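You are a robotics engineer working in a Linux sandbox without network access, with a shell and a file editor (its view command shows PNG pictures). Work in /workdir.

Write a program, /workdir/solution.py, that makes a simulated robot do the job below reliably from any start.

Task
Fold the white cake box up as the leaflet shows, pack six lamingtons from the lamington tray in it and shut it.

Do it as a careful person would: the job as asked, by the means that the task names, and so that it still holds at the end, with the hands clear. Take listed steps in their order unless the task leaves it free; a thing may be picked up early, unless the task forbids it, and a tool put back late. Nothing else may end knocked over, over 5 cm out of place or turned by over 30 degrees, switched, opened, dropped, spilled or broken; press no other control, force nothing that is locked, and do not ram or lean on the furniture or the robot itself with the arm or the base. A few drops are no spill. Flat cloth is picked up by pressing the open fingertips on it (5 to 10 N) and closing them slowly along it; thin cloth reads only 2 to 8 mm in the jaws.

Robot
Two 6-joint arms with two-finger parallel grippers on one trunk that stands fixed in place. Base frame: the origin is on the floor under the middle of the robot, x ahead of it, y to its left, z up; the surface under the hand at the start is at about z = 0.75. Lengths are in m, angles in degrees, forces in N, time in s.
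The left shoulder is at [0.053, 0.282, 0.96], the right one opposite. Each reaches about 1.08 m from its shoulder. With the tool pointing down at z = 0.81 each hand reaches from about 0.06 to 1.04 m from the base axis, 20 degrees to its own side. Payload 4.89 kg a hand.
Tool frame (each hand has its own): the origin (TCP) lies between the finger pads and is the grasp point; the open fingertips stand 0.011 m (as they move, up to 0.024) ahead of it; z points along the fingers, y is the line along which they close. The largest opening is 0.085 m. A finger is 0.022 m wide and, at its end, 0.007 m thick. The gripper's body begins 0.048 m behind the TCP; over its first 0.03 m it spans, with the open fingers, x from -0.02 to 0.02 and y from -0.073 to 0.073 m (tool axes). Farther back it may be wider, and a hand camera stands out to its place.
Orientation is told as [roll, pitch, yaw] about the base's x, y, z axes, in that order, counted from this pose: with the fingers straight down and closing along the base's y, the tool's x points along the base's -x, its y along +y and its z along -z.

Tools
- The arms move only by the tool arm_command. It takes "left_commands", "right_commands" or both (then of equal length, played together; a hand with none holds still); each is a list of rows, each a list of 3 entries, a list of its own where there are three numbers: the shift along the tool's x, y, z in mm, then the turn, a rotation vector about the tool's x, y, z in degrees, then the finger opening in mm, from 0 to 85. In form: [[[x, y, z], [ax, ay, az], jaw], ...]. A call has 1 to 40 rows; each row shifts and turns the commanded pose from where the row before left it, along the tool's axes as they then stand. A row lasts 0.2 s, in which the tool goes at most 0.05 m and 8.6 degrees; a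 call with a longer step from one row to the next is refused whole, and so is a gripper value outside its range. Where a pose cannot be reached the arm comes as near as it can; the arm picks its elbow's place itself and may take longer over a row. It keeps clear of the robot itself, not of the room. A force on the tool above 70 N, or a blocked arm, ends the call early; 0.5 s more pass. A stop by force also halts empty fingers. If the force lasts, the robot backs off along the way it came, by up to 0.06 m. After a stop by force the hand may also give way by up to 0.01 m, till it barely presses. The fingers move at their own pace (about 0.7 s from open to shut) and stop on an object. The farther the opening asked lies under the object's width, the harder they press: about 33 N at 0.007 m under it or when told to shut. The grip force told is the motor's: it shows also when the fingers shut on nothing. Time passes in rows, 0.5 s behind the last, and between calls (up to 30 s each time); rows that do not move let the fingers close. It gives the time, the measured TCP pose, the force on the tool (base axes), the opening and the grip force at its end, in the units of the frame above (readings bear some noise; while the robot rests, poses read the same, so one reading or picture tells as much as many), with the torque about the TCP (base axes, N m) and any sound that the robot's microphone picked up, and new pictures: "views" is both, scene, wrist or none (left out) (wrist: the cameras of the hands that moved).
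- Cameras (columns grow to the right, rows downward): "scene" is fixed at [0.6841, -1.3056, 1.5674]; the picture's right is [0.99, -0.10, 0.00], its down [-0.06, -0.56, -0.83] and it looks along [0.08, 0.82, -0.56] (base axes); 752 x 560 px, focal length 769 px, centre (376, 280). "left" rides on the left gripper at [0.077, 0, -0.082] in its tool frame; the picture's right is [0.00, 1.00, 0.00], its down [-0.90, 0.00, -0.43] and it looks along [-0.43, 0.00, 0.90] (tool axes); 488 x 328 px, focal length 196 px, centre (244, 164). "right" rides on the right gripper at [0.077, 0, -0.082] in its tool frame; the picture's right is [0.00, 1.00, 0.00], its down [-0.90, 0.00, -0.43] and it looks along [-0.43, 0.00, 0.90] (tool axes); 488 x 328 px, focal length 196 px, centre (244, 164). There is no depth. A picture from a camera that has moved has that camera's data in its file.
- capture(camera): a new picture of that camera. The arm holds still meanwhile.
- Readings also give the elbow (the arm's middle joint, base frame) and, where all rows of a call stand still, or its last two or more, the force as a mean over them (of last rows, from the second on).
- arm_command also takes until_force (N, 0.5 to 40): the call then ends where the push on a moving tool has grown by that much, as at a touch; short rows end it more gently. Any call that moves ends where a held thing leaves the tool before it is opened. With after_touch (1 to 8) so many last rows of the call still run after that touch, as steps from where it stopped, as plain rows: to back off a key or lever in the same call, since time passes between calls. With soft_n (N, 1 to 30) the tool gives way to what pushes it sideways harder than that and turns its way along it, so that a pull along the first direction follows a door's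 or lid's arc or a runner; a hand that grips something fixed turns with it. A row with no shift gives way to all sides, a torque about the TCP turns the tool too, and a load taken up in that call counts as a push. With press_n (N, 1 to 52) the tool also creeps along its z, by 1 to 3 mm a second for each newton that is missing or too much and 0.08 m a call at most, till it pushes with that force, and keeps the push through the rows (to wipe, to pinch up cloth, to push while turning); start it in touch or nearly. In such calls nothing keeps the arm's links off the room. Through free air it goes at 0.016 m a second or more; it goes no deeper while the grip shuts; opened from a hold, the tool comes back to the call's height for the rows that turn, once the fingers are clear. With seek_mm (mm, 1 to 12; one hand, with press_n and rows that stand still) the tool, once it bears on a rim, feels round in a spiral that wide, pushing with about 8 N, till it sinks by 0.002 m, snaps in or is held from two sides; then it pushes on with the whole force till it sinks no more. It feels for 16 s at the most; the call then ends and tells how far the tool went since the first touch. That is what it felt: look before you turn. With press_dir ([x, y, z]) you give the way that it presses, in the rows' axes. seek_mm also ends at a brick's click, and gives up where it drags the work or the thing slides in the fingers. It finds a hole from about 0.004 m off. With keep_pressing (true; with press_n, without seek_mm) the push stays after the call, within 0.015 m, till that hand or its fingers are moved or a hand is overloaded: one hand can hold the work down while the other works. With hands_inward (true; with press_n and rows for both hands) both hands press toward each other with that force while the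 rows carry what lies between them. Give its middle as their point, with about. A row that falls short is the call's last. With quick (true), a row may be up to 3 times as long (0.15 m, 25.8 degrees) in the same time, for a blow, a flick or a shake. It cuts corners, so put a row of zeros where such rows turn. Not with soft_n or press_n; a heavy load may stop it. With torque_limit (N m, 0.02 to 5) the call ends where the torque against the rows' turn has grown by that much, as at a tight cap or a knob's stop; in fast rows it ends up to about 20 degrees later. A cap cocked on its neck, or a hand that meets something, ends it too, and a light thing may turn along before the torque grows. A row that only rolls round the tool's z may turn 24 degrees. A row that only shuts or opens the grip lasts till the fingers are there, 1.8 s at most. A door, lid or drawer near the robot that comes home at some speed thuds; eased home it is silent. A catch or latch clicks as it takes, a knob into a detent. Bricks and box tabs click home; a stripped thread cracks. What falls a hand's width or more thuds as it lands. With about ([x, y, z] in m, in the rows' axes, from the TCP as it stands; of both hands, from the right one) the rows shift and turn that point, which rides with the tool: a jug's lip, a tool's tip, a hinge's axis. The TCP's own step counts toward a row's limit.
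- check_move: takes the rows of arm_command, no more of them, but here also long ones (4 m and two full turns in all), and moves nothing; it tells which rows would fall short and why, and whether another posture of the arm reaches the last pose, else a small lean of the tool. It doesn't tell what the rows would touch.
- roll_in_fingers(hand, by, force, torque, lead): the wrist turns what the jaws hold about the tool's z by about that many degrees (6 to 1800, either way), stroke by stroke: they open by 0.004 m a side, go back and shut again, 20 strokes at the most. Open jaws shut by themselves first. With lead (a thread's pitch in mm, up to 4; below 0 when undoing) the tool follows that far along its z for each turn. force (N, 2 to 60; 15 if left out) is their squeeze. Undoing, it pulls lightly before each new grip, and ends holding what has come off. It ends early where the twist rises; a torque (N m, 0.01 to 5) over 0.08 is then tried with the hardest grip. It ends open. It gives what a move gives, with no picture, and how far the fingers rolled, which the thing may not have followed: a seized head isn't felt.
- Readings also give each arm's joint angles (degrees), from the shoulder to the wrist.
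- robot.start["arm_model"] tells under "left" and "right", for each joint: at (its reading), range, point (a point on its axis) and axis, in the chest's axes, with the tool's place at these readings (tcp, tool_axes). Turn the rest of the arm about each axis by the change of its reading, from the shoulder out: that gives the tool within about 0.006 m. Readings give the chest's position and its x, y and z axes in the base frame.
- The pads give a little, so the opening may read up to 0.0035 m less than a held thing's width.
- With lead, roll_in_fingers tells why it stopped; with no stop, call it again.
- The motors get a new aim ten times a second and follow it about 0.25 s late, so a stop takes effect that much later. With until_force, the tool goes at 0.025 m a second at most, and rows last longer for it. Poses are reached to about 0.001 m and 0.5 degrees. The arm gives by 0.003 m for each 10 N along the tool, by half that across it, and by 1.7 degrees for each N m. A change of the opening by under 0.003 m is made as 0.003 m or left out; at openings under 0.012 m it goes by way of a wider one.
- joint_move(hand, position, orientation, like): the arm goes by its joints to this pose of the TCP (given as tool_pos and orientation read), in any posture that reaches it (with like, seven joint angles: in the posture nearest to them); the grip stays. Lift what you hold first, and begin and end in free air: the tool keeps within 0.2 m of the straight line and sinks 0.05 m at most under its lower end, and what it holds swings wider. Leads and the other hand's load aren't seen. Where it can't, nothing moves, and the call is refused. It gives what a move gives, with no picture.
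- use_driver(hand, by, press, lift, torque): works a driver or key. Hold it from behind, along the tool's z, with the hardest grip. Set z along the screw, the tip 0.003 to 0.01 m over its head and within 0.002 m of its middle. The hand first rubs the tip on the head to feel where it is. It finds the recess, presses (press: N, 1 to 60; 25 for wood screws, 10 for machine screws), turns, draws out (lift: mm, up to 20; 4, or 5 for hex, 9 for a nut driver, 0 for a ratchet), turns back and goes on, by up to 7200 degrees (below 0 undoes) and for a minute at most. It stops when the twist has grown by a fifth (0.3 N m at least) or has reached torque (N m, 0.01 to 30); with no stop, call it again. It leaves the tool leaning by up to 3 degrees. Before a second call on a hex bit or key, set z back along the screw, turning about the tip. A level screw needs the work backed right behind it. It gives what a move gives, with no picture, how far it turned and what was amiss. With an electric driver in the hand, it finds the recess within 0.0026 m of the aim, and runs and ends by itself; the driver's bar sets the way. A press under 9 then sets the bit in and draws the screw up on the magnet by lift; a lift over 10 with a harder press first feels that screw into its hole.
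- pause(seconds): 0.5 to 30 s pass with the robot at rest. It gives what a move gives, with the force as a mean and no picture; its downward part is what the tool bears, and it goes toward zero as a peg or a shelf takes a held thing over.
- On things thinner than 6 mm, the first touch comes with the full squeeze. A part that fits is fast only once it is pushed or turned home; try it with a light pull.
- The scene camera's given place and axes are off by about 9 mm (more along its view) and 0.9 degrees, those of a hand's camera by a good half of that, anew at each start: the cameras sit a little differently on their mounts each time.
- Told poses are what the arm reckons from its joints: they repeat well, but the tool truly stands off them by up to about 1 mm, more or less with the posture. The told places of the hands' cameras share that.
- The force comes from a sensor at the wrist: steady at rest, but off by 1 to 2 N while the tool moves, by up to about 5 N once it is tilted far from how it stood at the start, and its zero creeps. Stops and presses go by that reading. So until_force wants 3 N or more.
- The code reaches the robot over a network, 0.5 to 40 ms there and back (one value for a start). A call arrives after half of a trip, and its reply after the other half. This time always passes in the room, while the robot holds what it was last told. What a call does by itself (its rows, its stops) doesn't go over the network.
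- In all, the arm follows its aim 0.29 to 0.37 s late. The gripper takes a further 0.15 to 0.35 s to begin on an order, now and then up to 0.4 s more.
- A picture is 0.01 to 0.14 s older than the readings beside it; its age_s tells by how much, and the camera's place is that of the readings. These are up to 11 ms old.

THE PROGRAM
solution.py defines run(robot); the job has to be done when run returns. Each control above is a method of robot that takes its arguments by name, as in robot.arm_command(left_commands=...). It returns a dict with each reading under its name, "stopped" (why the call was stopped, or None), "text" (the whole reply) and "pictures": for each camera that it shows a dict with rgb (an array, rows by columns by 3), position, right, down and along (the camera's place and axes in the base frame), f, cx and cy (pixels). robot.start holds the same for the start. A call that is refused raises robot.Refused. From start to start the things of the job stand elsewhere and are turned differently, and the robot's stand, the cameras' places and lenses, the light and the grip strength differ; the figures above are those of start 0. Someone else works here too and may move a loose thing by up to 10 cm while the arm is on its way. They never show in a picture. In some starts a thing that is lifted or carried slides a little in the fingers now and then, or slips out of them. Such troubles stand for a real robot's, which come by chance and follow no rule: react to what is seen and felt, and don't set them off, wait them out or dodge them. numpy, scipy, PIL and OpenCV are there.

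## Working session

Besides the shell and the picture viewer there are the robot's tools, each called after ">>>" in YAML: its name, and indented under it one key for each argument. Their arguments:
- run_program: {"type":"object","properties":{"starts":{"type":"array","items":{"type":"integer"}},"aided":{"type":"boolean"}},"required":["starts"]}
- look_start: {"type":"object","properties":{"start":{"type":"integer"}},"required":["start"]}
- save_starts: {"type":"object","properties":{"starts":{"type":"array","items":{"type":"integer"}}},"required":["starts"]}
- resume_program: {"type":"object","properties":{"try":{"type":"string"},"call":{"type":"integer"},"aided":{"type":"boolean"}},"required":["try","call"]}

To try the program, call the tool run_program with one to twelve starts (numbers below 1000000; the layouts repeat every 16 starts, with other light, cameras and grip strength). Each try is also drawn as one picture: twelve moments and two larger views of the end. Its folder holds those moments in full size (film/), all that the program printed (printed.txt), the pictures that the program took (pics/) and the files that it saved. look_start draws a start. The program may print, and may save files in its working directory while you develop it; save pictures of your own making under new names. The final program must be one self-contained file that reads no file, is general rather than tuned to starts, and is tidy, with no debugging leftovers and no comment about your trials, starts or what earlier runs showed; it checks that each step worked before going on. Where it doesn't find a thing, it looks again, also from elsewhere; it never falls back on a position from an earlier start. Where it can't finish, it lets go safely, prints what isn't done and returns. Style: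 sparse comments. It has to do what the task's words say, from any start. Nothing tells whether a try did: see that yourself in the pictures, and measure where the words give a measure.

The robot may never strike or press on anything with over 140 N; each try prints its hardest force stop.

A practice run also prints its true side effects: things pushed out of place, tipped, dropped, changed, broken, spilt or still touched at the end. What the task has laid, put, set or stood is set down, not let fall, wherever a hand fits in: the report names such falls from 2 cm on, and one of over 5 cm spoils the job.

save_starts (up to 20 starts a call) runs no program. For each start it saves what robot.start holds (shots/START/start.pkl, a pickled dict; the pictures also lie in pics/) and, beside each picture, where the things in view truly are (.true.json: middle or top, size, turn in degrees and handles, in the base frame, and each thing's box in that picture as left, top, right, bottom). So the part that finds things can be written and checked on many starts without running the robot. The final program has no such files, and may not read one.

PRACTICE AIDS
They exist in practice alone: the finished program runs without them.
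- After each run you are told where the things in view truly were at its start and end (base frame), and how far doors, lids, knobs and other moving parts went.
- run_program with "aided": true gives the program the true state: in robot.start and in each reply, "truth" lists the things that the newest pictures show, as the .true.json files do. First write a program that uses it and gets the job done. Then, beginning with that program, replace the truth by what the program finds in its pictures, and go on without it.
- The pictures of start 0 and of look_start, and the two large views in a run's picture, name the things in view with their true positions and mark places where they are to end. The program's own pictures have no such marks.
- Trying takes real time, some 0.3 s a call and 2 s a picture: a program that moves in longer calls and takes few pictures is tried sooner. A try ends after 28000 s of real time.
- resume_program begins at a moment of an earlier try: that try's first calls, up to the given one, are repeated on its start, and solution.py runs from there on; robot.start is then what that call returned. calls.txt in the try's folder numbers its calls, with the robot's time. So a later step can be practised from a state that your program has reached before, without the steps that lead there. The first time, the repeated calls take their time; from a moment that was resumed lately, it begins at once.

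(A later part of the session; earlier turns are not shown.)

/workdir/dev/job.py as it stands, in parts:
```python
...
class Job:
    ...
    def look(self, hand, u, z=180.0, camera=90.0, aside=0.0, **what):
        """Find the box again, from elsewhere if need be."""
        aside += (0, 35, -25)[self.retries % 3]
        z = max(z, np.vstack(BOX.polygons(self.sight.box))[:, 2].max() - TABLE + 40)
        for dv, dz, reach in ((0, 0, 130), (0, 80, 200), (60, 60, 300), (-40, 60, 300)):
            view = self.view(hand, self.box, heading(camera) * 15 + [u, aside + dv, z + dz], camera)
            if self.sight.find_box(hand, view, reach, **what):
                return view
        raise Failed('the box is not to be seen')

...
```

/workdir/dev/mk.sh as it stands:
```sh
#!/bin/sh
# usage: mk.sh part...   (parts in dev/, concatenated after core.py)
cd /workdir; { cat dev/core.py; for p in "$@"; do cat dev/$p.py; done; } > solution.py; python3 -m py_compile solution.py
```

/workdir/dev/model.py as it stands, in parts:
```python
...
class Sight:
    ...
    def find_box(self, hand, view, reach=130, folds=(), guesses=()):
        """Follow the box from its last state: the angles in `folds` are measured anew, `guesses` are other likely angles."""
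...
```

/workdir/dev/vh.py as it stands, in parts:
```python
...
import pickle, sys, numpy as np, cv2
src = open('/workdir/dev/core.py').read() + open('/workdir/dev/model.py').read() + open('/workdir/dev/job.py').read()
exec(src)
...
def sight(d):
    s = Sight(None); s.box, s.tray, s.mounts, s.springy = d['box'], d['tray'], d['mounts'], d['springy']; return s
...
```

```bash
cd /workdir; python3 - <<'E'
p='dev/job.py'
s=open(p).read()
old="if self.sight.find_box(hand, view, reach, **what):"
new="if self.sight.find_box(hand, view, 130 if self.locked else reach, **what):"
assert s.count(old)==1
open(p,'w').write(s.replace(old,new))
E
sh dev/mk.sh model job; cat dev/core.py; sed -n 305,356p dev/job.py
```

```text
"""Fold the cake box, pack six lamingtons in it and shut it. Lengths are in mm, angles in degrees."""
import re

import cv2
import numpy as np
from scipy.spatial.transform import Rotation as Rot

HANDS = ('left', 'right')
DOWN = np.diag([-1.0, 1.0, -1.0])
X, Y, Z = np.eye(3)
HALF = 1.5
TIP_X, TIP_Y = 11.0, 4.7
SIDE_REST = 76.0


class Failed(Exception):
    pass


def check(ok, why):
    if not ok:
        raise Failed(why)


def rot(axis, deg):
    axis = np.asarray(axis, float)
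    return Rot.from_rotvec(axis / np.linalg.norm(axis) * np.radians(deg)).as_matrix()


def heading(deg):
    return np.array([np.cos(np.radians(deg)), np.sin(np.radians(deg)), 0.0])


def attitude(camera=90.0, lean=0.0, toward=0.0):
    """Fingers down with the camera at one heading, then the wrist leant toward another."""
    x = heading(camera)
    return rot(heading(toward + 90), lean) @ np.column_stack([x, np.cross(-Z, x), -Z])


def finger_length(jaw):
    return np.interp(jaw, [0, 10, 20, 30, 40, 50, 60, 70, 85], [24.0, 24.5, 24.3, 23.6, 22.5, 21.1, 19.2, 16.6, 11.2])


def sweep(start, end, step):
    return np.linspace(start, end, int(np.ceil(abs(end - start) / step)) + 1)[1:]


def offset(pose, by):
    return pose[0] + by, pose[1], pose[2]


def no_lower(pose, z):
    return offset(pose, Z * max(0.0, z - pose[0][2]))


class Frame:
    """A level frame on the table."""

    def __init__(self, x, y, z, yaw):
        self.origin, self.yaw, self.R = np.array([x, y, z], float), yaw, rot(Z, yaw)

    def out(self, p):
        return self.origin + np.asarray(p, float) @ self.R.T

    def into(self, p):
        return (np.asarray(p, float) - self.origin) @ self.R

    def pose(self, p, R, jaw=0.0, x=0.0, y=0.0):
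        """The tool pose that puts the point (x, y) of the fingertips' plane at p."""
        R = self.R @ R
        return self.out(p) - R @ [x, y, finger_length(jaw)], R, jaw


class Arms:
    def __init__(self, robot):
        self.robot, self.last, self.clicks = robot, robot.start, 0
        self.aim = {h: self.measured(h) + (min(85.0, self.opening(h)),) for h in HANDS}

    def measured(self, hand):
        turn = Rot.from_euler('xyz', self.last[hand + '_orientation'], degrees=True)
        return np.array(self.last[hand + '_tool_pos']) * 1000, turn.as_matrix() @ DOWN

    def opening(self, hand):
        return self.last[hand + '_opening'] * 1000

    def force(self, hand):
        return np.array(self.last[hand + '_contact_force'])

    def grip(self, hand):
        return self.last[hand + '_gripper_force']

    def holds(self, hand):
        """A soft grip barely stands out from the reading's noise, so a low reading is repeated."""
        for _ in range(4):
            if self.grip(hand) > 0.35:
                return True
            self.wait(0.5)
        return False

    def tip(self, hand):
        p, R = self.measured(hand)
        return p + R[:, 2] * finger_length(self.opening(hand))

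    def resync(self, hand):
        self.aim[hand] = self.measured(hand) + (self.aim[hand][2],)

    def shifted(self, hand, by, jaw=None):
        p, R, j = self.aim[hand]
        return p + by, R, j if jaw is None else jaw

    def steps(self, hand, way, step, turn):
        p, R, _ = self.aim[hand]
        poses = []
        for q, Q, jaw in way:
            spin = Rot.from_matrix(R.T @ Q).as_rotvec(degrees=True)
            n = max(1, int(np.ceil(max(np.linalg.norm(q - p) / step, np.linalg.norm(spin) / turn) - 1e-6)))
            for k in np.arange(1, n + 1) / n:
                poses.append((p + (q - p) * k, R @ Rot.from_rotvec(spin * k, degrees=True).as_matrix(), jaw))
            p, R = q, Q
        return poses

    def rows(self, hand, poses):
        rows = []
        for (p, R, _), (q, Q, jaw) in zip([self.aim[hand]] + poses, poses):
            spin = Rot.from_matrix(R.T @ Q).as_rotvec(degrees=True)
            rows.append([(R.T @ (q - p)).tolist(), spin.tolist(), float(jaw)])
        return rows

    def go(self, step=45.0, turn=8.4, left=None, right=None, carrying=False, **options):
        """Follow a way of poses with one hand or both; tells whether it ran to its end without a touch."""
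        ways = {h: w for h, w in zip(HANDS, (left, right)) if w}
        while True:
            ways = {h: self.steps(h, w, step, turn) for h, w in ways.items()}
            n = max(map(len, ways.values()))
            ways = {h: w + w[-1:] * (n - len(w)) for h, w in ways.items()}
            done = min(n, 40)
            self.last = self.robot.arm_command(**{h + '_commands': self.rows(h, w[:done]) for h, w in ways.items()}, **options)
            self.clicks += self.last['text'].count('click')
            stop = self.last['stopped']
            for h, w in ways.items():
                self.aim[h] = w[done - 1]
                if stop or 'press_n' in options or 'out of reach' in self.last['text']:
                    self.resync(h)
            check(not carrying or any(map(self.holds, ways)), 'a lamington slipped')
            if stop:
                if 'as was asked' in stop:
                    return False
                row = re.search(r'row (\d+)', stop)
                check(row and 'left the tool' in stop, stop)
                done = int(row.group(1)) - 1
            if done == n:
                return True
            ways = {h: w[done:] for h, w in ways.items()}

    def move(self, hand, way, **options):
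        return self.go(**{hand: way}, **options)

    def wait(self, seconds):
        self.last = self.robot.pause(seconds=seconds)

    def touch(self, hand, by, force=3.0):
        return not self.move(hand, [self.shifted(hand, by)], step=2.0, until_force=force)

    def bear_down(self, hand, force, way=None, **options):
        down = self.aim[hand][1].T @ -Z
        return self.move(hand, way or [self.aim[hand]] * 3, press_n=force, press_dir=down.tolist(), keep_pressing=True, **options)

    def rise(self, hand, height, step=10.0):
        self.move(hand, [self.shifted(hand, Z * height)], step=step)
        self.resync(hand)


class Crease:
    """A flap's hinge, seen at one place along it; `out` is the heading of the flat flap."""

    def __init__(self, u, v, out, width):
        self.at, self.heading, self.out, self.width = np.array([u, v, HALF]), out, heading(out), width

    def point(self, angle, radius):
        """A point on the flap's outer face."""
        c, s = np.cos(np.radians(angle)), np.sin(np.radians(angle))
        return self.at + self.out * (radius * c + HALF * s) + Z * (radius * s - HALF * c)

    def push_point(self, angle, lap=10.0):
        """Where a fingertip's edge stands when it holds the flap at that angle."""
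        if angle <= 90:
            return self.point(angle, self.width) - Z * lap
        return self.point(angle, self.width - lap)


def front_point(wall, roll, radius, off=HALF):
    """A point on the outer face of the inner wall, with the front wall and the roll-over at these angles."""
    arm = lambda t: X * np.cos(np.radians(t)) + Z * np.sin(np.radians(t))
    hinge = np.array([74, 0, HALF]) + 55 * arm(wall) + 6.6 * arm(wall + roll / 2)
    return hinge + radius * arm(wall + roll) + off * arm(wall + roll - 90)


def lid_hinge(back):
    hinge = Crease(-74, 0, 180, 139.5)
    hinge.at = hinge.point(back, 55) - hinge.point(back, 0) + hinge.at
    return hinge


class Pusher:
    """Two slightly parted fingers, side by side along a flap's edge."""
    JAW = 20.0
    REACH = JAW / 2 + TIP_Y

    def __init__(self, box, crease, camera, toward):
        self.box, self.crease, self.camera, self.toward = box, crease, camera, toward

    def pose(self, p, finger, lean=0.0, swing=0.0):
        """Finger +1 is the one the wrist leans over; a positive swing draws it back from the flap."""
        out, along, R = self.crease.out, heading(self.toward), attitude(self.camera)
        x, y = -TIP_X * np.sign(R[:, 0] @ out), finger * self.REACH * np.sign(R[:, 1] @ along)
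        R = rot(np.cross(along, out), swing) @ attitude(self.camera, lean, self.toward)
        return self.box.pose(p + along * finger * self.REACH, R, self.JAW, x, y)



    def fold_back_ears(self):
        self.fold_ears(-1, 155, 3, 82, 45, 35)

    def fold_front_ears(self):
        self.fold_ears(1, 152, 1, 76, 160, 15)

    def raise_front(self):
        a = self.arms
        self.hold('right', -45, attitude(90, 35, 180), 35, 130)
        if self.angle('front') <= 25:
            tool = Pusher(self.box, Crease(74, 0, 0, 113), 0, 90)
            lean = self.prise('left', tool, 90)
            way = [tool.pose(tool.crease.push_point(t), 1, lean, -4) for t in sweep(90, 32, 12)]
            a.move('left', way + [offset(way[-1], self.box.R @ [20, 0, 30])])
            self.expect({'front': 38.0})
            self.sight.springy.add('front')
        self.confirm('left', 130, ['front'], 25, 'the front wall')

    def pinch_side(self, side, u=-10.0):
        """Stand a side upright between the right hand's pads, which then hold the box."""
        a, R = self.arms, attitude(180, 20, 180)
        pose = lambda inner, jaw, z: self.box.pose([u, side * (inner + jaw / 2), z], R, jaw)
        back = lambda p: offset(p, -self.box.R @ X * 110)
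        via = [back(a.aim['right']), back(pose(86, 44, 85))] if side > 0 else self.over('right', pose(86, 44, 75), 75)
        a.move('right', via + [pose(86, 44, 75)])
        a.resync('right')
        check(a.move('right', [pose(86, 44, 9)], step=5.0, until_force=8), 'something is in the way of the side')
        a.move('right', [pose(91, 38, 9), pose(93, 30, 9), pose(94, 22, 9), pose(94, 14, 9), pose(96.5, 0, 9), pose(96.5, 0, 9)])
        check(1.2 < a.opening('right') < 6, 'the side was missed')
        self.expect({('side', side): 90.0})

    def straddle(self, roll, radius, jaw=None):
        """One finger on the inner wall's outer face, the other behind the front wall."""
        p = front_point(89, roll, radius)
        jaw = 76.5 - p[0] if jaw is None else jaw
        return self.box.pose(p + X * jaw / 2, attitude(90), jaw)

    def hook_front(self):
        """Stand the front wall up and bend the inner wall over the box."""
        a, wall, roll = self.arms, self.angle('front'), self.angle('ridge') + self.angle('inner')
        shut = lambda p: self.box.pose(p + X * TIP_Y, attitude(90))
        outermost = lambda t: shut(front_point(t, roll, 51.4 * (t + roll <= 90)) - Z * 10)
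        start = outermost(wall - 10)
        a.move('left', [offset(start, self.box.R @ [15, 0, z]) for z in (110, 30)] + [start])
        a.move('left', [outermost(t) for t in sweep(wall - 10, 90, 8)])
        if roll > 15:
            a.move('left', [a.shifted('left', Z * 55)], step=10.0)
        bends = (90, 15), (90, 30), (90, 45), (89, 60), (88, 72), (87, 84)
        a.move('left', [shut(front_point(t, bend, 44)) for t, bend in bends], step=4.0)

    def squeeze_front(self):
```

```bash
cd /workdir; cat dev/model.py
```

```text
TABLE = 750.0


def unit(v):
    return v / np.linalg.norm(v, axis=-1, keepdims=True)


def wrap(deg, period=360.0):
    return (deg + period / 2) % period - period / 2


def taper(*steps):
    """An outline that is the same left and right, from (length, half width) pairs."""
    return [(s, -t) for s, t in steps] + [(s, t) for s, t in steps[::-1]]


class Shape:
    """Convex panels, each hinged to an earlier one: name -> (parent, place, heading, outline).

    A state is a dict of x, y, z, yaw and the fold angle of each panel."""

    def __init__(self, panels, half=0.0, spacing=5.0):
        self.panels, self.half, self.names = panels, half, list(panels)
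        self.turned = {name: rot(Z, panel[2]) for name, panel in panels.items()}
        self.corners = [np.array(panel[3], float) for panel in panels.values()]
        self.walls = np.zeros((len(panels), max(map(len, self.corners)), 3))
        samples = []
        for i, corners in enumerate(self.corners):
            for j, (a, b) in enumerate(zip(corners, np.roll(corners, -1, axis=0))):
                normal = unit(np.array([b[1] - a[1], a[0] - b[0]]))
                normal *= np.sign(normal @ (a - corners.mean(axis=0)))
                self.walls[i, j] = *normal, -normal @ a
                n = int(round(np.linalg.norm(b - a) / spacing))
                samples += [(i, *(a + (b - a) * (k + 0.5) / n), *normal) for k in range(n)]
        samples = np.array(samples)
        self.owner, self.spot, self.normal = samples[:, 0].astype(int), samples[:, 1:3], samples[:, 3:]
        flat = self.frames(dict(x=0, y=0, z=0, yaw=0))
        beside = self.points(flat, self.spot + self.normal * 0.8, 0.0)
        self.cut = np.isinf(self.hits(flat, Z * 1e4, beside)) & (half > 0)

    def frames(self, state):
        R, p = {None: rot(Z, state['yaw'])}, {None: np.array([state['x'], state['y'], state['z']], float)}
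        for name, (parent, place, _, _) in self.panels.items():
            c, s = np.cos(np.radians(state.get(name, 0.0))), np.sin(np.radians(state.get(name, 0.0)))
            p[name] = p[parent] + R[parent] @ place
            R[name] = R[parent] @ self.turned[name] @ np.array([[c, 0, -s], [0, 1, 0], [s, 0, c]])
        return np.array([R[n] for n in self.names]), np.array([p[n] for n in self.names])

    def points(self, frames, spot, lift):
        R, p = frames
        return p[self.owner] + np.einsum('nij,nj->ni', R[self.owner], np.c_[spot, lift + 0 * self.owner])

    def hits(self, frames, eye, points):
        """How far along each ray the first panel lies; the point itself is at 1."""
        R, p = frames
        start, ray = np.einsum('pi,pij->pj', eye - p, R)[:, None], (points - eye) @ R
        t = -start[..., 2] / (ray[..., 2] + 1e-9)
        at = start + t[..., None] * ray
        at[..., 2] = 1
        inside = (at @ self.walls.transpose(0, 2, 1)).max(axis=2) <= 0
        return np.where(inside & (t > 0), t, np.inf).min(axis=0)

    def edges(self, state, view):
        """The edge samples that should show, their faces' side, their pixels and their outward normals there."""
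        frames = R, p = self.frames(state)
        side = np.sign(np.einsum('pi,pi->p', view.eye - p, R[:, :, 2]))[self.owner]
        at = self.points(frames, self.spot, side * self.half)
        out = self.points(frames, self.spot + self.normal, side * self.half) - at
        face, back = R[self.owner, :, 2] * side[:, None], unit(view.eye - at)
        cut = self.cut & (np.sum(out * back, axis=1) > 0.5)
        slant = np.sum(face * back, axis=1)
        bare = np.isinf(self.hits(frames, view.eye, at + out * 1.5 / np.maximum(slant, 0.2)[:, None] - face * self.half))
        shown = self.hits(frames, view.eye, at) > 0.985
        pixel = view.project(at)
        along = unit(view.project(at + np.cross(face, out)) - pixel + 1e-9)
        normal = along[:, ::-1] * [1, -1]
        normal *= np.sign(np.sum(normal * (view.project(at + out - face * cut[:, None]) - pixel), axis=1))[:, None]
        keep = shown & (cut | bare & (slant > 0.2)) & (view.sample(view.usable, pixel) > 0.5)
        return keep, side * self.half, pixel, normal

    def polygons(self, state):
        return [p + corners @ R[:, :2].T for R, p, corners in zip(*self.frames(state), self.corners)]


def block(length, width, height, spacing):
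    panels = {'top': (None, (0, 0, height), 0, taper((-length / 2, width / 2), (length / 2, width / 2)))}
    for k in range(4):
        far, wide = (width, length) if k % 2 else (length, width)
        panels[k] = ('top', heading(90 * k) * far / 2, 90 * k, taper((0, wide / 2), (height, wide / 2)))
    return Shape(panels, 0.0, spacing)


def blank():
    panels = {
        'base': (None, (0, 0, HALF), 0, taper((-74, 96.5), (74, 96.5))),
        'front': ('base', (74, 0, 0), 0, taper((0, 96.5), (55, 96.5))),
        'ridge': ('front', (55, 0, 0), 0, taper((0, 93), (6.6, 93))),
        'inner': ('ridge', (6.6, 0, 0), 0, taper((0, 93), (51.4, 90.5))),
        'back': ('base', (-74, 0, 0), 180, taper((0, 96.5), (55, 96.5))),
        'lid': ('back', (55, 0, 0), 0, taper((0, 94), (138, 94))),
        'flap': ('lid', (138, 0, 0), 0, taper((0, 88), (46, 76)))}
    ear = [(0, 3.5), (58, 3.5), (58, 41.5), (39, 51.5), (0, 51.5)]
    wing = [(0, 6), (9, 7.5), (18, 13), (27.5, 23), (37, 38), (47, 56), (47, 110.5), (0, 129.5)]
    for side in (-1, 1):
        panels['side', side] = ('base', (0, side * 96.5, 0), side * 90, taper((0, 71), (55, 71)))
        panels['wing', side] = ('lid', (0, -side * 92.5, 0), -side * 90, [(d, side * s) for d, s in wing])
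        for end in (-1, 1):
            k = side * end
            panels['ear', side, end] = (('side', side), (0, -k * 71, 0), -k * 90, [(s, k * t) for s, t in ear])
    return Shape(panels, HALF)


BOX, TRAY, CAKE, ROOMY = blank(), block(183, 263, 10, 6.0), block(40, 40, 30, 10.0), block(47, 47, 30, 10.0)
SOLID = dict.fromkeys(range(4), -90.0)
POSE = dict(x=30.0, y=30.0, yaw=10.0)


class View:
    """A picture with the maps that the fits read: `pale` and `plain` mark card, `dull` the tray, `crumb` cake."""

    def __init__(self, picture, mount, hand=()):
        self.picture = picture
        self.remount(mount)
        red, green, blue = cv2.split(cv2.GaussianBlur(picture['rgb'].astype(np.float32), (0, 0), 0.8))
        ratio = cv2.blur(blue, (3, 3)) / (cv2.blur(red, (3, 3)) + 1)
        wood = (red > np.percentile(red, 55)) & (ratio < 0.7)
        light, limit = (np.median(red[wood]), np.median(ratio[wood]) + 0.14) if wood.any() else (200.0, 0.69)
        self.pale = np.float32((blue - limit * red) / (cv2.GaussianBlur(red, (0, 0), 5) + 0.1 * light) / 0.14)
        clear = np.zeros_like(red)
        clear[3:-3, 3:-3] = 1
        for part in hand:
            self.blot(clear, part)
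        dark = cv2.morphologyEx(np.uint8(red < 0.2 * light), cv2.MORPH_OPEN, np.ones((6, 6)))
        self.usable = clear * (cv2.dilate(dark, np.ones((7, 7))) == 0)
        self.plain = np.float32(np.clip((ratio - limit) / 0.06, -1, 1) * self.usable)
        self.dull = np.float32(np.clip(np.maximum((ratio - limit) / 0.06, (0.6 - red / light) / 0.1), -1, 1) * clear)
        dx, dy = np.gradient(np.log(green + 0.15 * light))
        xx, xy, yy = (cv2.GaussianBlur(t, (0, 0), 2.2) for t in (dx * dx, dx * dy, dy * dy))
        speckle = np.sqrt(np.maximum((xx + yy) / 2 - np.hypot((xx - yy) / 2, xy), 0)) * clear
        speckle *= cv2.erode(2 * green - red, np.ones((9, 9))) < 0.5 * light
        level = np.clip(0.35 * np.percentile(speckle, 99.5), 0.02, 0.04)
        self.crumb = np.float32(np.clip((speckle / level - 1) * 2.5, -1, 1) * clear)

    def blot(self, image, points):
        hull = cv2.convexHull(np.int32(np.clip(self.project(points), -5000, 5000)))
        cv2.fillConvexPoly(image, hull, 0)

    def remount(self, mount):
        axes = np.array([self.picture[k] for k in ('right', 'down', 'along')], float)
        self.eye = np.array(self.picture['position']) * 1000 + mount[:3] @ axes
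        self.axes = Rot.from_rotvec(mount[3:], degrees=True).as_matrix() @ axes

    def project(self, points):
        d = (points - self.eye) @ self.axes.T
        centre = [self.picture['cx'] - 0.5, self.picture['cy'] - 0.5]
        return d[..., :2] / np.maximum(d[..., 2:], 1e-3) * self.picture['f'] + centre

    @staticmethod
    def sample(image, pixels):
        grid = np.float32(np.clip(pixels, -1e4, 1e4)).reshape(len(pixels), -1, 2)
        return cv2.remap(image, grid, None, cv2.INTER_LINEAR).reshape(pixels.shape[:-1])

    def steps(self, image, pixel, normal, offsets):
        """How much the image falls across each edge, at these offsets along its normal."""
        at = pixel[:, None] + offsets[:, None] * normal[:, None]
        along = normal[:, None, ::-1] * [1.5, -1.5]
        side = lambda s: sum(self.sample(image, at + s * normal[:, None] + k * along) for k in (-1, 0, 1)) / 3
        return (side(-1.5) - side(1.5)) * self.sample(self.usable, at)


def match(shape, state, view, channel, reach):
    """The edge samples for which the picture has an edge within reach, and where it lies."""
    keep, lift, pixel, normal = shape.edges(state, view)
    offsets = np.arange(-reach - 1, reach + 1.1, 0.5)
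    fall = view.steps(getattr(view, channel), pixel, normal, offsets)
    best = np.argmax(np.tanh(fall / 1.5) * (1 - 0.4 * (offsets / (reach + 1)) ** 2), axis=1)
    peak = fall[np.arange(len(best)), best]
    weight = np.maximum(fall - 0.6 * peak[:, None], 0) * (np.abs(offsets - offsets[best][:, None]) <= 2) + 1e-9
    offset = weight @ offsets / weight.sum(axis=1)
    found = keep & (peak > 0.35) & (np.abs(offset) < reach)
    return found, keep, lift, pixel + normal * offset[:, None], normal, np.minimum(peak, 1.2)


class Fit:
    def __init__(self, state, mount, found, expected):
        self.state, self.mount = state, mount
        self.share, self.merit = found / expected, found - 0.6 * (expected - found)


def fit(shape, state, views, spread, channel='pale', reaches=(9, 6, 4, 3, 2.5), mount=None):
    """Move the state's keys in `spread`, and a camera's mount if given, onto the pictures' edges."""
    keys = list(spread)
    start = np.array([state.get(k, 0.0) for k in keys] + ([] if mount is None else list(mount)))
    sigma = np.array(list(spread.values()) + ([] if mount is None else [3.5, 3.5, 9.0, 0.45, 0.45, 0.45]))

    def unpack(x):
        if mount is not None:
            for view in views:
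                view.remount(x[-6:])
        return {**state, **dict(zip(keys, x))}

    def misses(x):
        frames = shape.frames(unpack(x))
        return np.concatenate([np.sum((view.project(shape.points(frames, shape.spot, lift)) - target) * normal, axis=1)[found]
                               for view, (found, _, lift, target, normal, _) in zip(views, matches)])

    x = start.copy()
    for reach in reaches:
        matches = [match(shape, unpack(x), view, channel, reach) for view in views]
        miss, strength = misses(x), np.concatenate([m[5][m[0]] for m in matches])
        J = np.array([(misses(x + d) - miss) / 0.05 for d in np.eye(len(x)) * 0.05]).T
        step = np.zeros(len(x))
        for scale in (reach / 2, reach / 3, reach / 4):
            w = 0.5 * strength / (1 + ((miss + J @ step) / scale) ** 2)
            step = np.linalg.solve(J.T * w @ J + np.diag(sigma ** -2.0), (start - x) / sigma ** 2 - J.T @ (w * miss))
        x = x + step
    return Fit(unpack(x), x[-6:], np.sum(np.abs(miss + J @ step) < 1.5), max(sum(m[1].sum() for m in matches), 50))


def scan(shape, state, view, key):
    """The value of one angle at which the most edges are borne out."""
    def score(angle):
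        keep, _, pixel, normal = shape.edges({**state, key: angle}, view)
        fall = view.steps(view.pale, pixel, normal, np.array([-1.0, 0.0, 1.0])).max(axis=1)
        return np.sum(np.clip(fall[keep] / 0.8, 0, 1) - 0.3) - min(2.0, 0.1 * abs(angle - state.get(key, 0.0)))
    return max(np.arange(0, 102, 2.0), key=score)


def ground(views, channel, centre, reach, cell):
    """A map seen from straight above on the level plane through a point, and its cells' places."""
    steps = np.arange(-reach, reach + 1) * cell
    grid = np.stack(np.meshgrid(steps, steps, [0.0]), axis=-1)[:, :, 0] + centre
    return np.clip(sum(view.sample(getattr(view, channel), view.project(grid)) for view in views), -1, 1), grid


def search(shape, state, views, reach, turns, channel='plain', cell=5.0, height=0.0):
    """The place and turn near a state at which the shape best covers a map; also how well, up to 1."""
    eye, centre = views[0].eye, np.array([state['x'], state['y'], state['z'] + height])

    def shadows(yaw):
        cast = [eye + (p - eye) * ((centre[2] - eye[2]) / (p[:, 2:] - eye[2])) for p in shape.polygons({**state, 'yaw': yaw})]
        return [(p - centre)[:, :2] / cell for p in cast]

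    size = int(max(np.linalg.norm(p, axis=1).max() for p in shadows(state['yaw']))) + 10
    image, grid = ground(views, channel, centre, int(reach / cell) + size, cell)
    best = state, -1.0
    for yaw in state['yaw'] + turns:
        mask = np.zeros((2 * size + 1,) * 2, np.float32)
        for p in shadows(yaw):
            cv2.fillPoly(mask, [np.int32((p + size) * 8)], 1, shift=3)
        kernel = mask - cv2.GaussianBlur(mask, (0, 0), 3.5)
        _, top, _, (i, j) = cv2.minMaxLoc(cv2.matchTemplate(image, kernel / np.abs(kernel).sum(), cv2.TM_CCORR))
        if top > best[1]:
            best = {**state, 'x': grid[j + size, i + size, 0], 'y': grid[j + size, i + size, 1], 'yaw': yaw}, top
    return best


def cover(view, cake):
    """How speckled the top of a cake would be, from -1 to 1."""
    return ground([view], 'crumb', [cake['x'], cake['y'], cake['z'] + 30], 6, 2.5)[0].mean()


def find_cakes(view, foot, known=()):
    """The cakes in a picture, apart from known ones."""
    crumb, cakes = view.crumb.copy(), []
    forget = lambda cake: view.blot(view.crumb, np.vstack(ROOMY.polygons(cake)))
    for cake in known:
        forget(cake)
    for _ in range(12):
        image, grid = ground([view], 'crumb', [*view.eye[:2], foot + 30], 120, 3.0)
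        _, top, _, (i, j) = cv2.minMaxLoc(cv2.blur(image, (13, 13)))
        if top < 0.35:
            break
        guess = dict(x=grid[j, i, 0], y=grid[j, i, 1], z=foot, yaw=0.0) | SOLID
        cake, score = search(CAKE, guess, [view], 15, np.arange(0, 90, 5.0), 'crumb', 1.5, 30)
        if score > 0.17 and cover(view, cake) > 0.6:
            cakes.append(cake)
            forget(cake)
        view.blot(view.crumb, CAKE.polygons(guess)[0])
    view.crumb = crumb
    return cakes


def hand_parts(p, R, jaw, whole):
    """Rough solids around a hand's fingers and knuckles, and perhaps its body."""
    tip, y = finger_length(jaw), jaw / 2
    parts = [[(14, y - 3, tip + 3), (14, y + 11, tip + 3), (16, y - 3, -20), (16, y + 20, -20)],
             [(22, y - 5, -18), (22, y + 42, -18), (22, y - 16, -55), (22, y + 48, -55)]]
    parts = [[(a * x, b * w, z) for x, w, z in part for a in (-1, 1)] for part in parts for b in (-1, 1)]
    if whole:
        parts.append([(x, w, z) for x in (-45, 45) for w in (-55, 55) for z in (-45, -200)])
        parts.append([(x, w, z) for x in (45, 105) for w in (-28, 28) for z in (-65, -130)])
    return [p + np.array(part) @ R.T for part in parts]


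def frame(state):
    return Frame(state['x'], state['y'], state['z'], state['yaw'])


def stand(place):
    return dict(zip('xyz', place.origin), yaw=place.yaw)


class Sight:
    """What is known of the box, the tray and the hand cameras' mounts."""

    def __init__(self, arms):
        self.arms, self.mounts = arms, {}
        self.box = self.tray = None
        self.springy = set()

    def view(self, camera):
        a = self.arms
        picture = a.robot.capture(camera=camera)['pictures'][camera]
        hands = [part for h in HANDS for part in hand_parts(*a.measured(h), a.opening(h), h != camera)]
        return View(picture, self.mounts.get(camera, np.zeros(6)), hands)

    def survey(self, scene, views):
        """Find the flat box and the full tray anywhere ahead."""
        middle = Frame(750, 0, TABLE, 0)
        self.box, score = search(BOX, stand(middle), views + [scene], 500, np.arange(0, 360, 4.0))
        cakes = np.array([frame(cake).origin for view in views for cake in find_cakes(view, TABLE + 4)])
        if score < 0.35 or not len(cakes):
            return False
        x, y, _ = cakes[np.argmin(np.linalg.norm(cakes[:, None] - cakes, axis=2).sum(axis=1))]
        guess = stand(Frame(x, y, TABLE, 0)) | SOLID
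        self.tray, score = search(TRAY, guess, views + [scene], 130, np.arange(0, 180, 4.0), 'dull')
        return score > 0.3

    def fit(self, shape, state, hand, view, angles=(), **options):
        """Until a camera is calibrated, its mount may give as well."""
        mount = None if hand in self.mounts else np.zeros(6)
        return fit(shape, state, [view], POSE | dict.fromkeys(angles, 6.0), mount=mount, **options)

    def calibrate(self, hand, views):
        best = fit(BOX, self.box, views, POSE, reaches=(12, 9, 6, 4, 3, 2.5, 2.5), mount=np.zeros(6))
        check(best.share > 0.65, 'the views of the flat box disagree')
        self.box, self.mounts[hand] = best.state, best.mount

    def find_tray(self, hand, view):
        guess, score = search(TRAY, self.tray, [view], 130, np.arange(-90, 90, 3.0), 'dull')
        best = self.fit(TRAY, guess, hand, view, channel='dull')
        if score > 0.4 and best.share > 0.45:
            self.tray = best.state
        return self.tray is best.state

    def find_box(self, hand, view, reach=130, folds=(), guesses=()):
        """Follow the box from its last state: the angles in `folds` are measured anew, `guesses` are other likely angles."""
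        starts = [self.box] + [self.box | guess for guess in guesses]
        starts += [search(BOX, start, [view], reach, np.arange(-45, 46, 3.0))[0] for start in starts]
        fits = [self.fit(BOX, self.box, hand, view, self.springy, reaches=(3, 3, 2.5))]
        fits += [self.fit(BOX, start, hand, view, self.springy) for start in starts]
        best = max(fits, key=lambda f: f.merit + 4 * (f in fits[:2]))
        for key in folds:
            angle = scan(BOX, best.state, view, key)
            if abs(angle - best.state.get(key, 0.0)) > 12:
                best = self.fit(BOX, best.state | {key: angle}, hand, view, self.springy)
        if folds:
            best = self.fit(BOX, best.state, hand, view, self.springy | set(folds), reaches=(4, 3, 2.5))
        if best.share > 0.45:
            self.box = best.state
        return self.box is best.state
```

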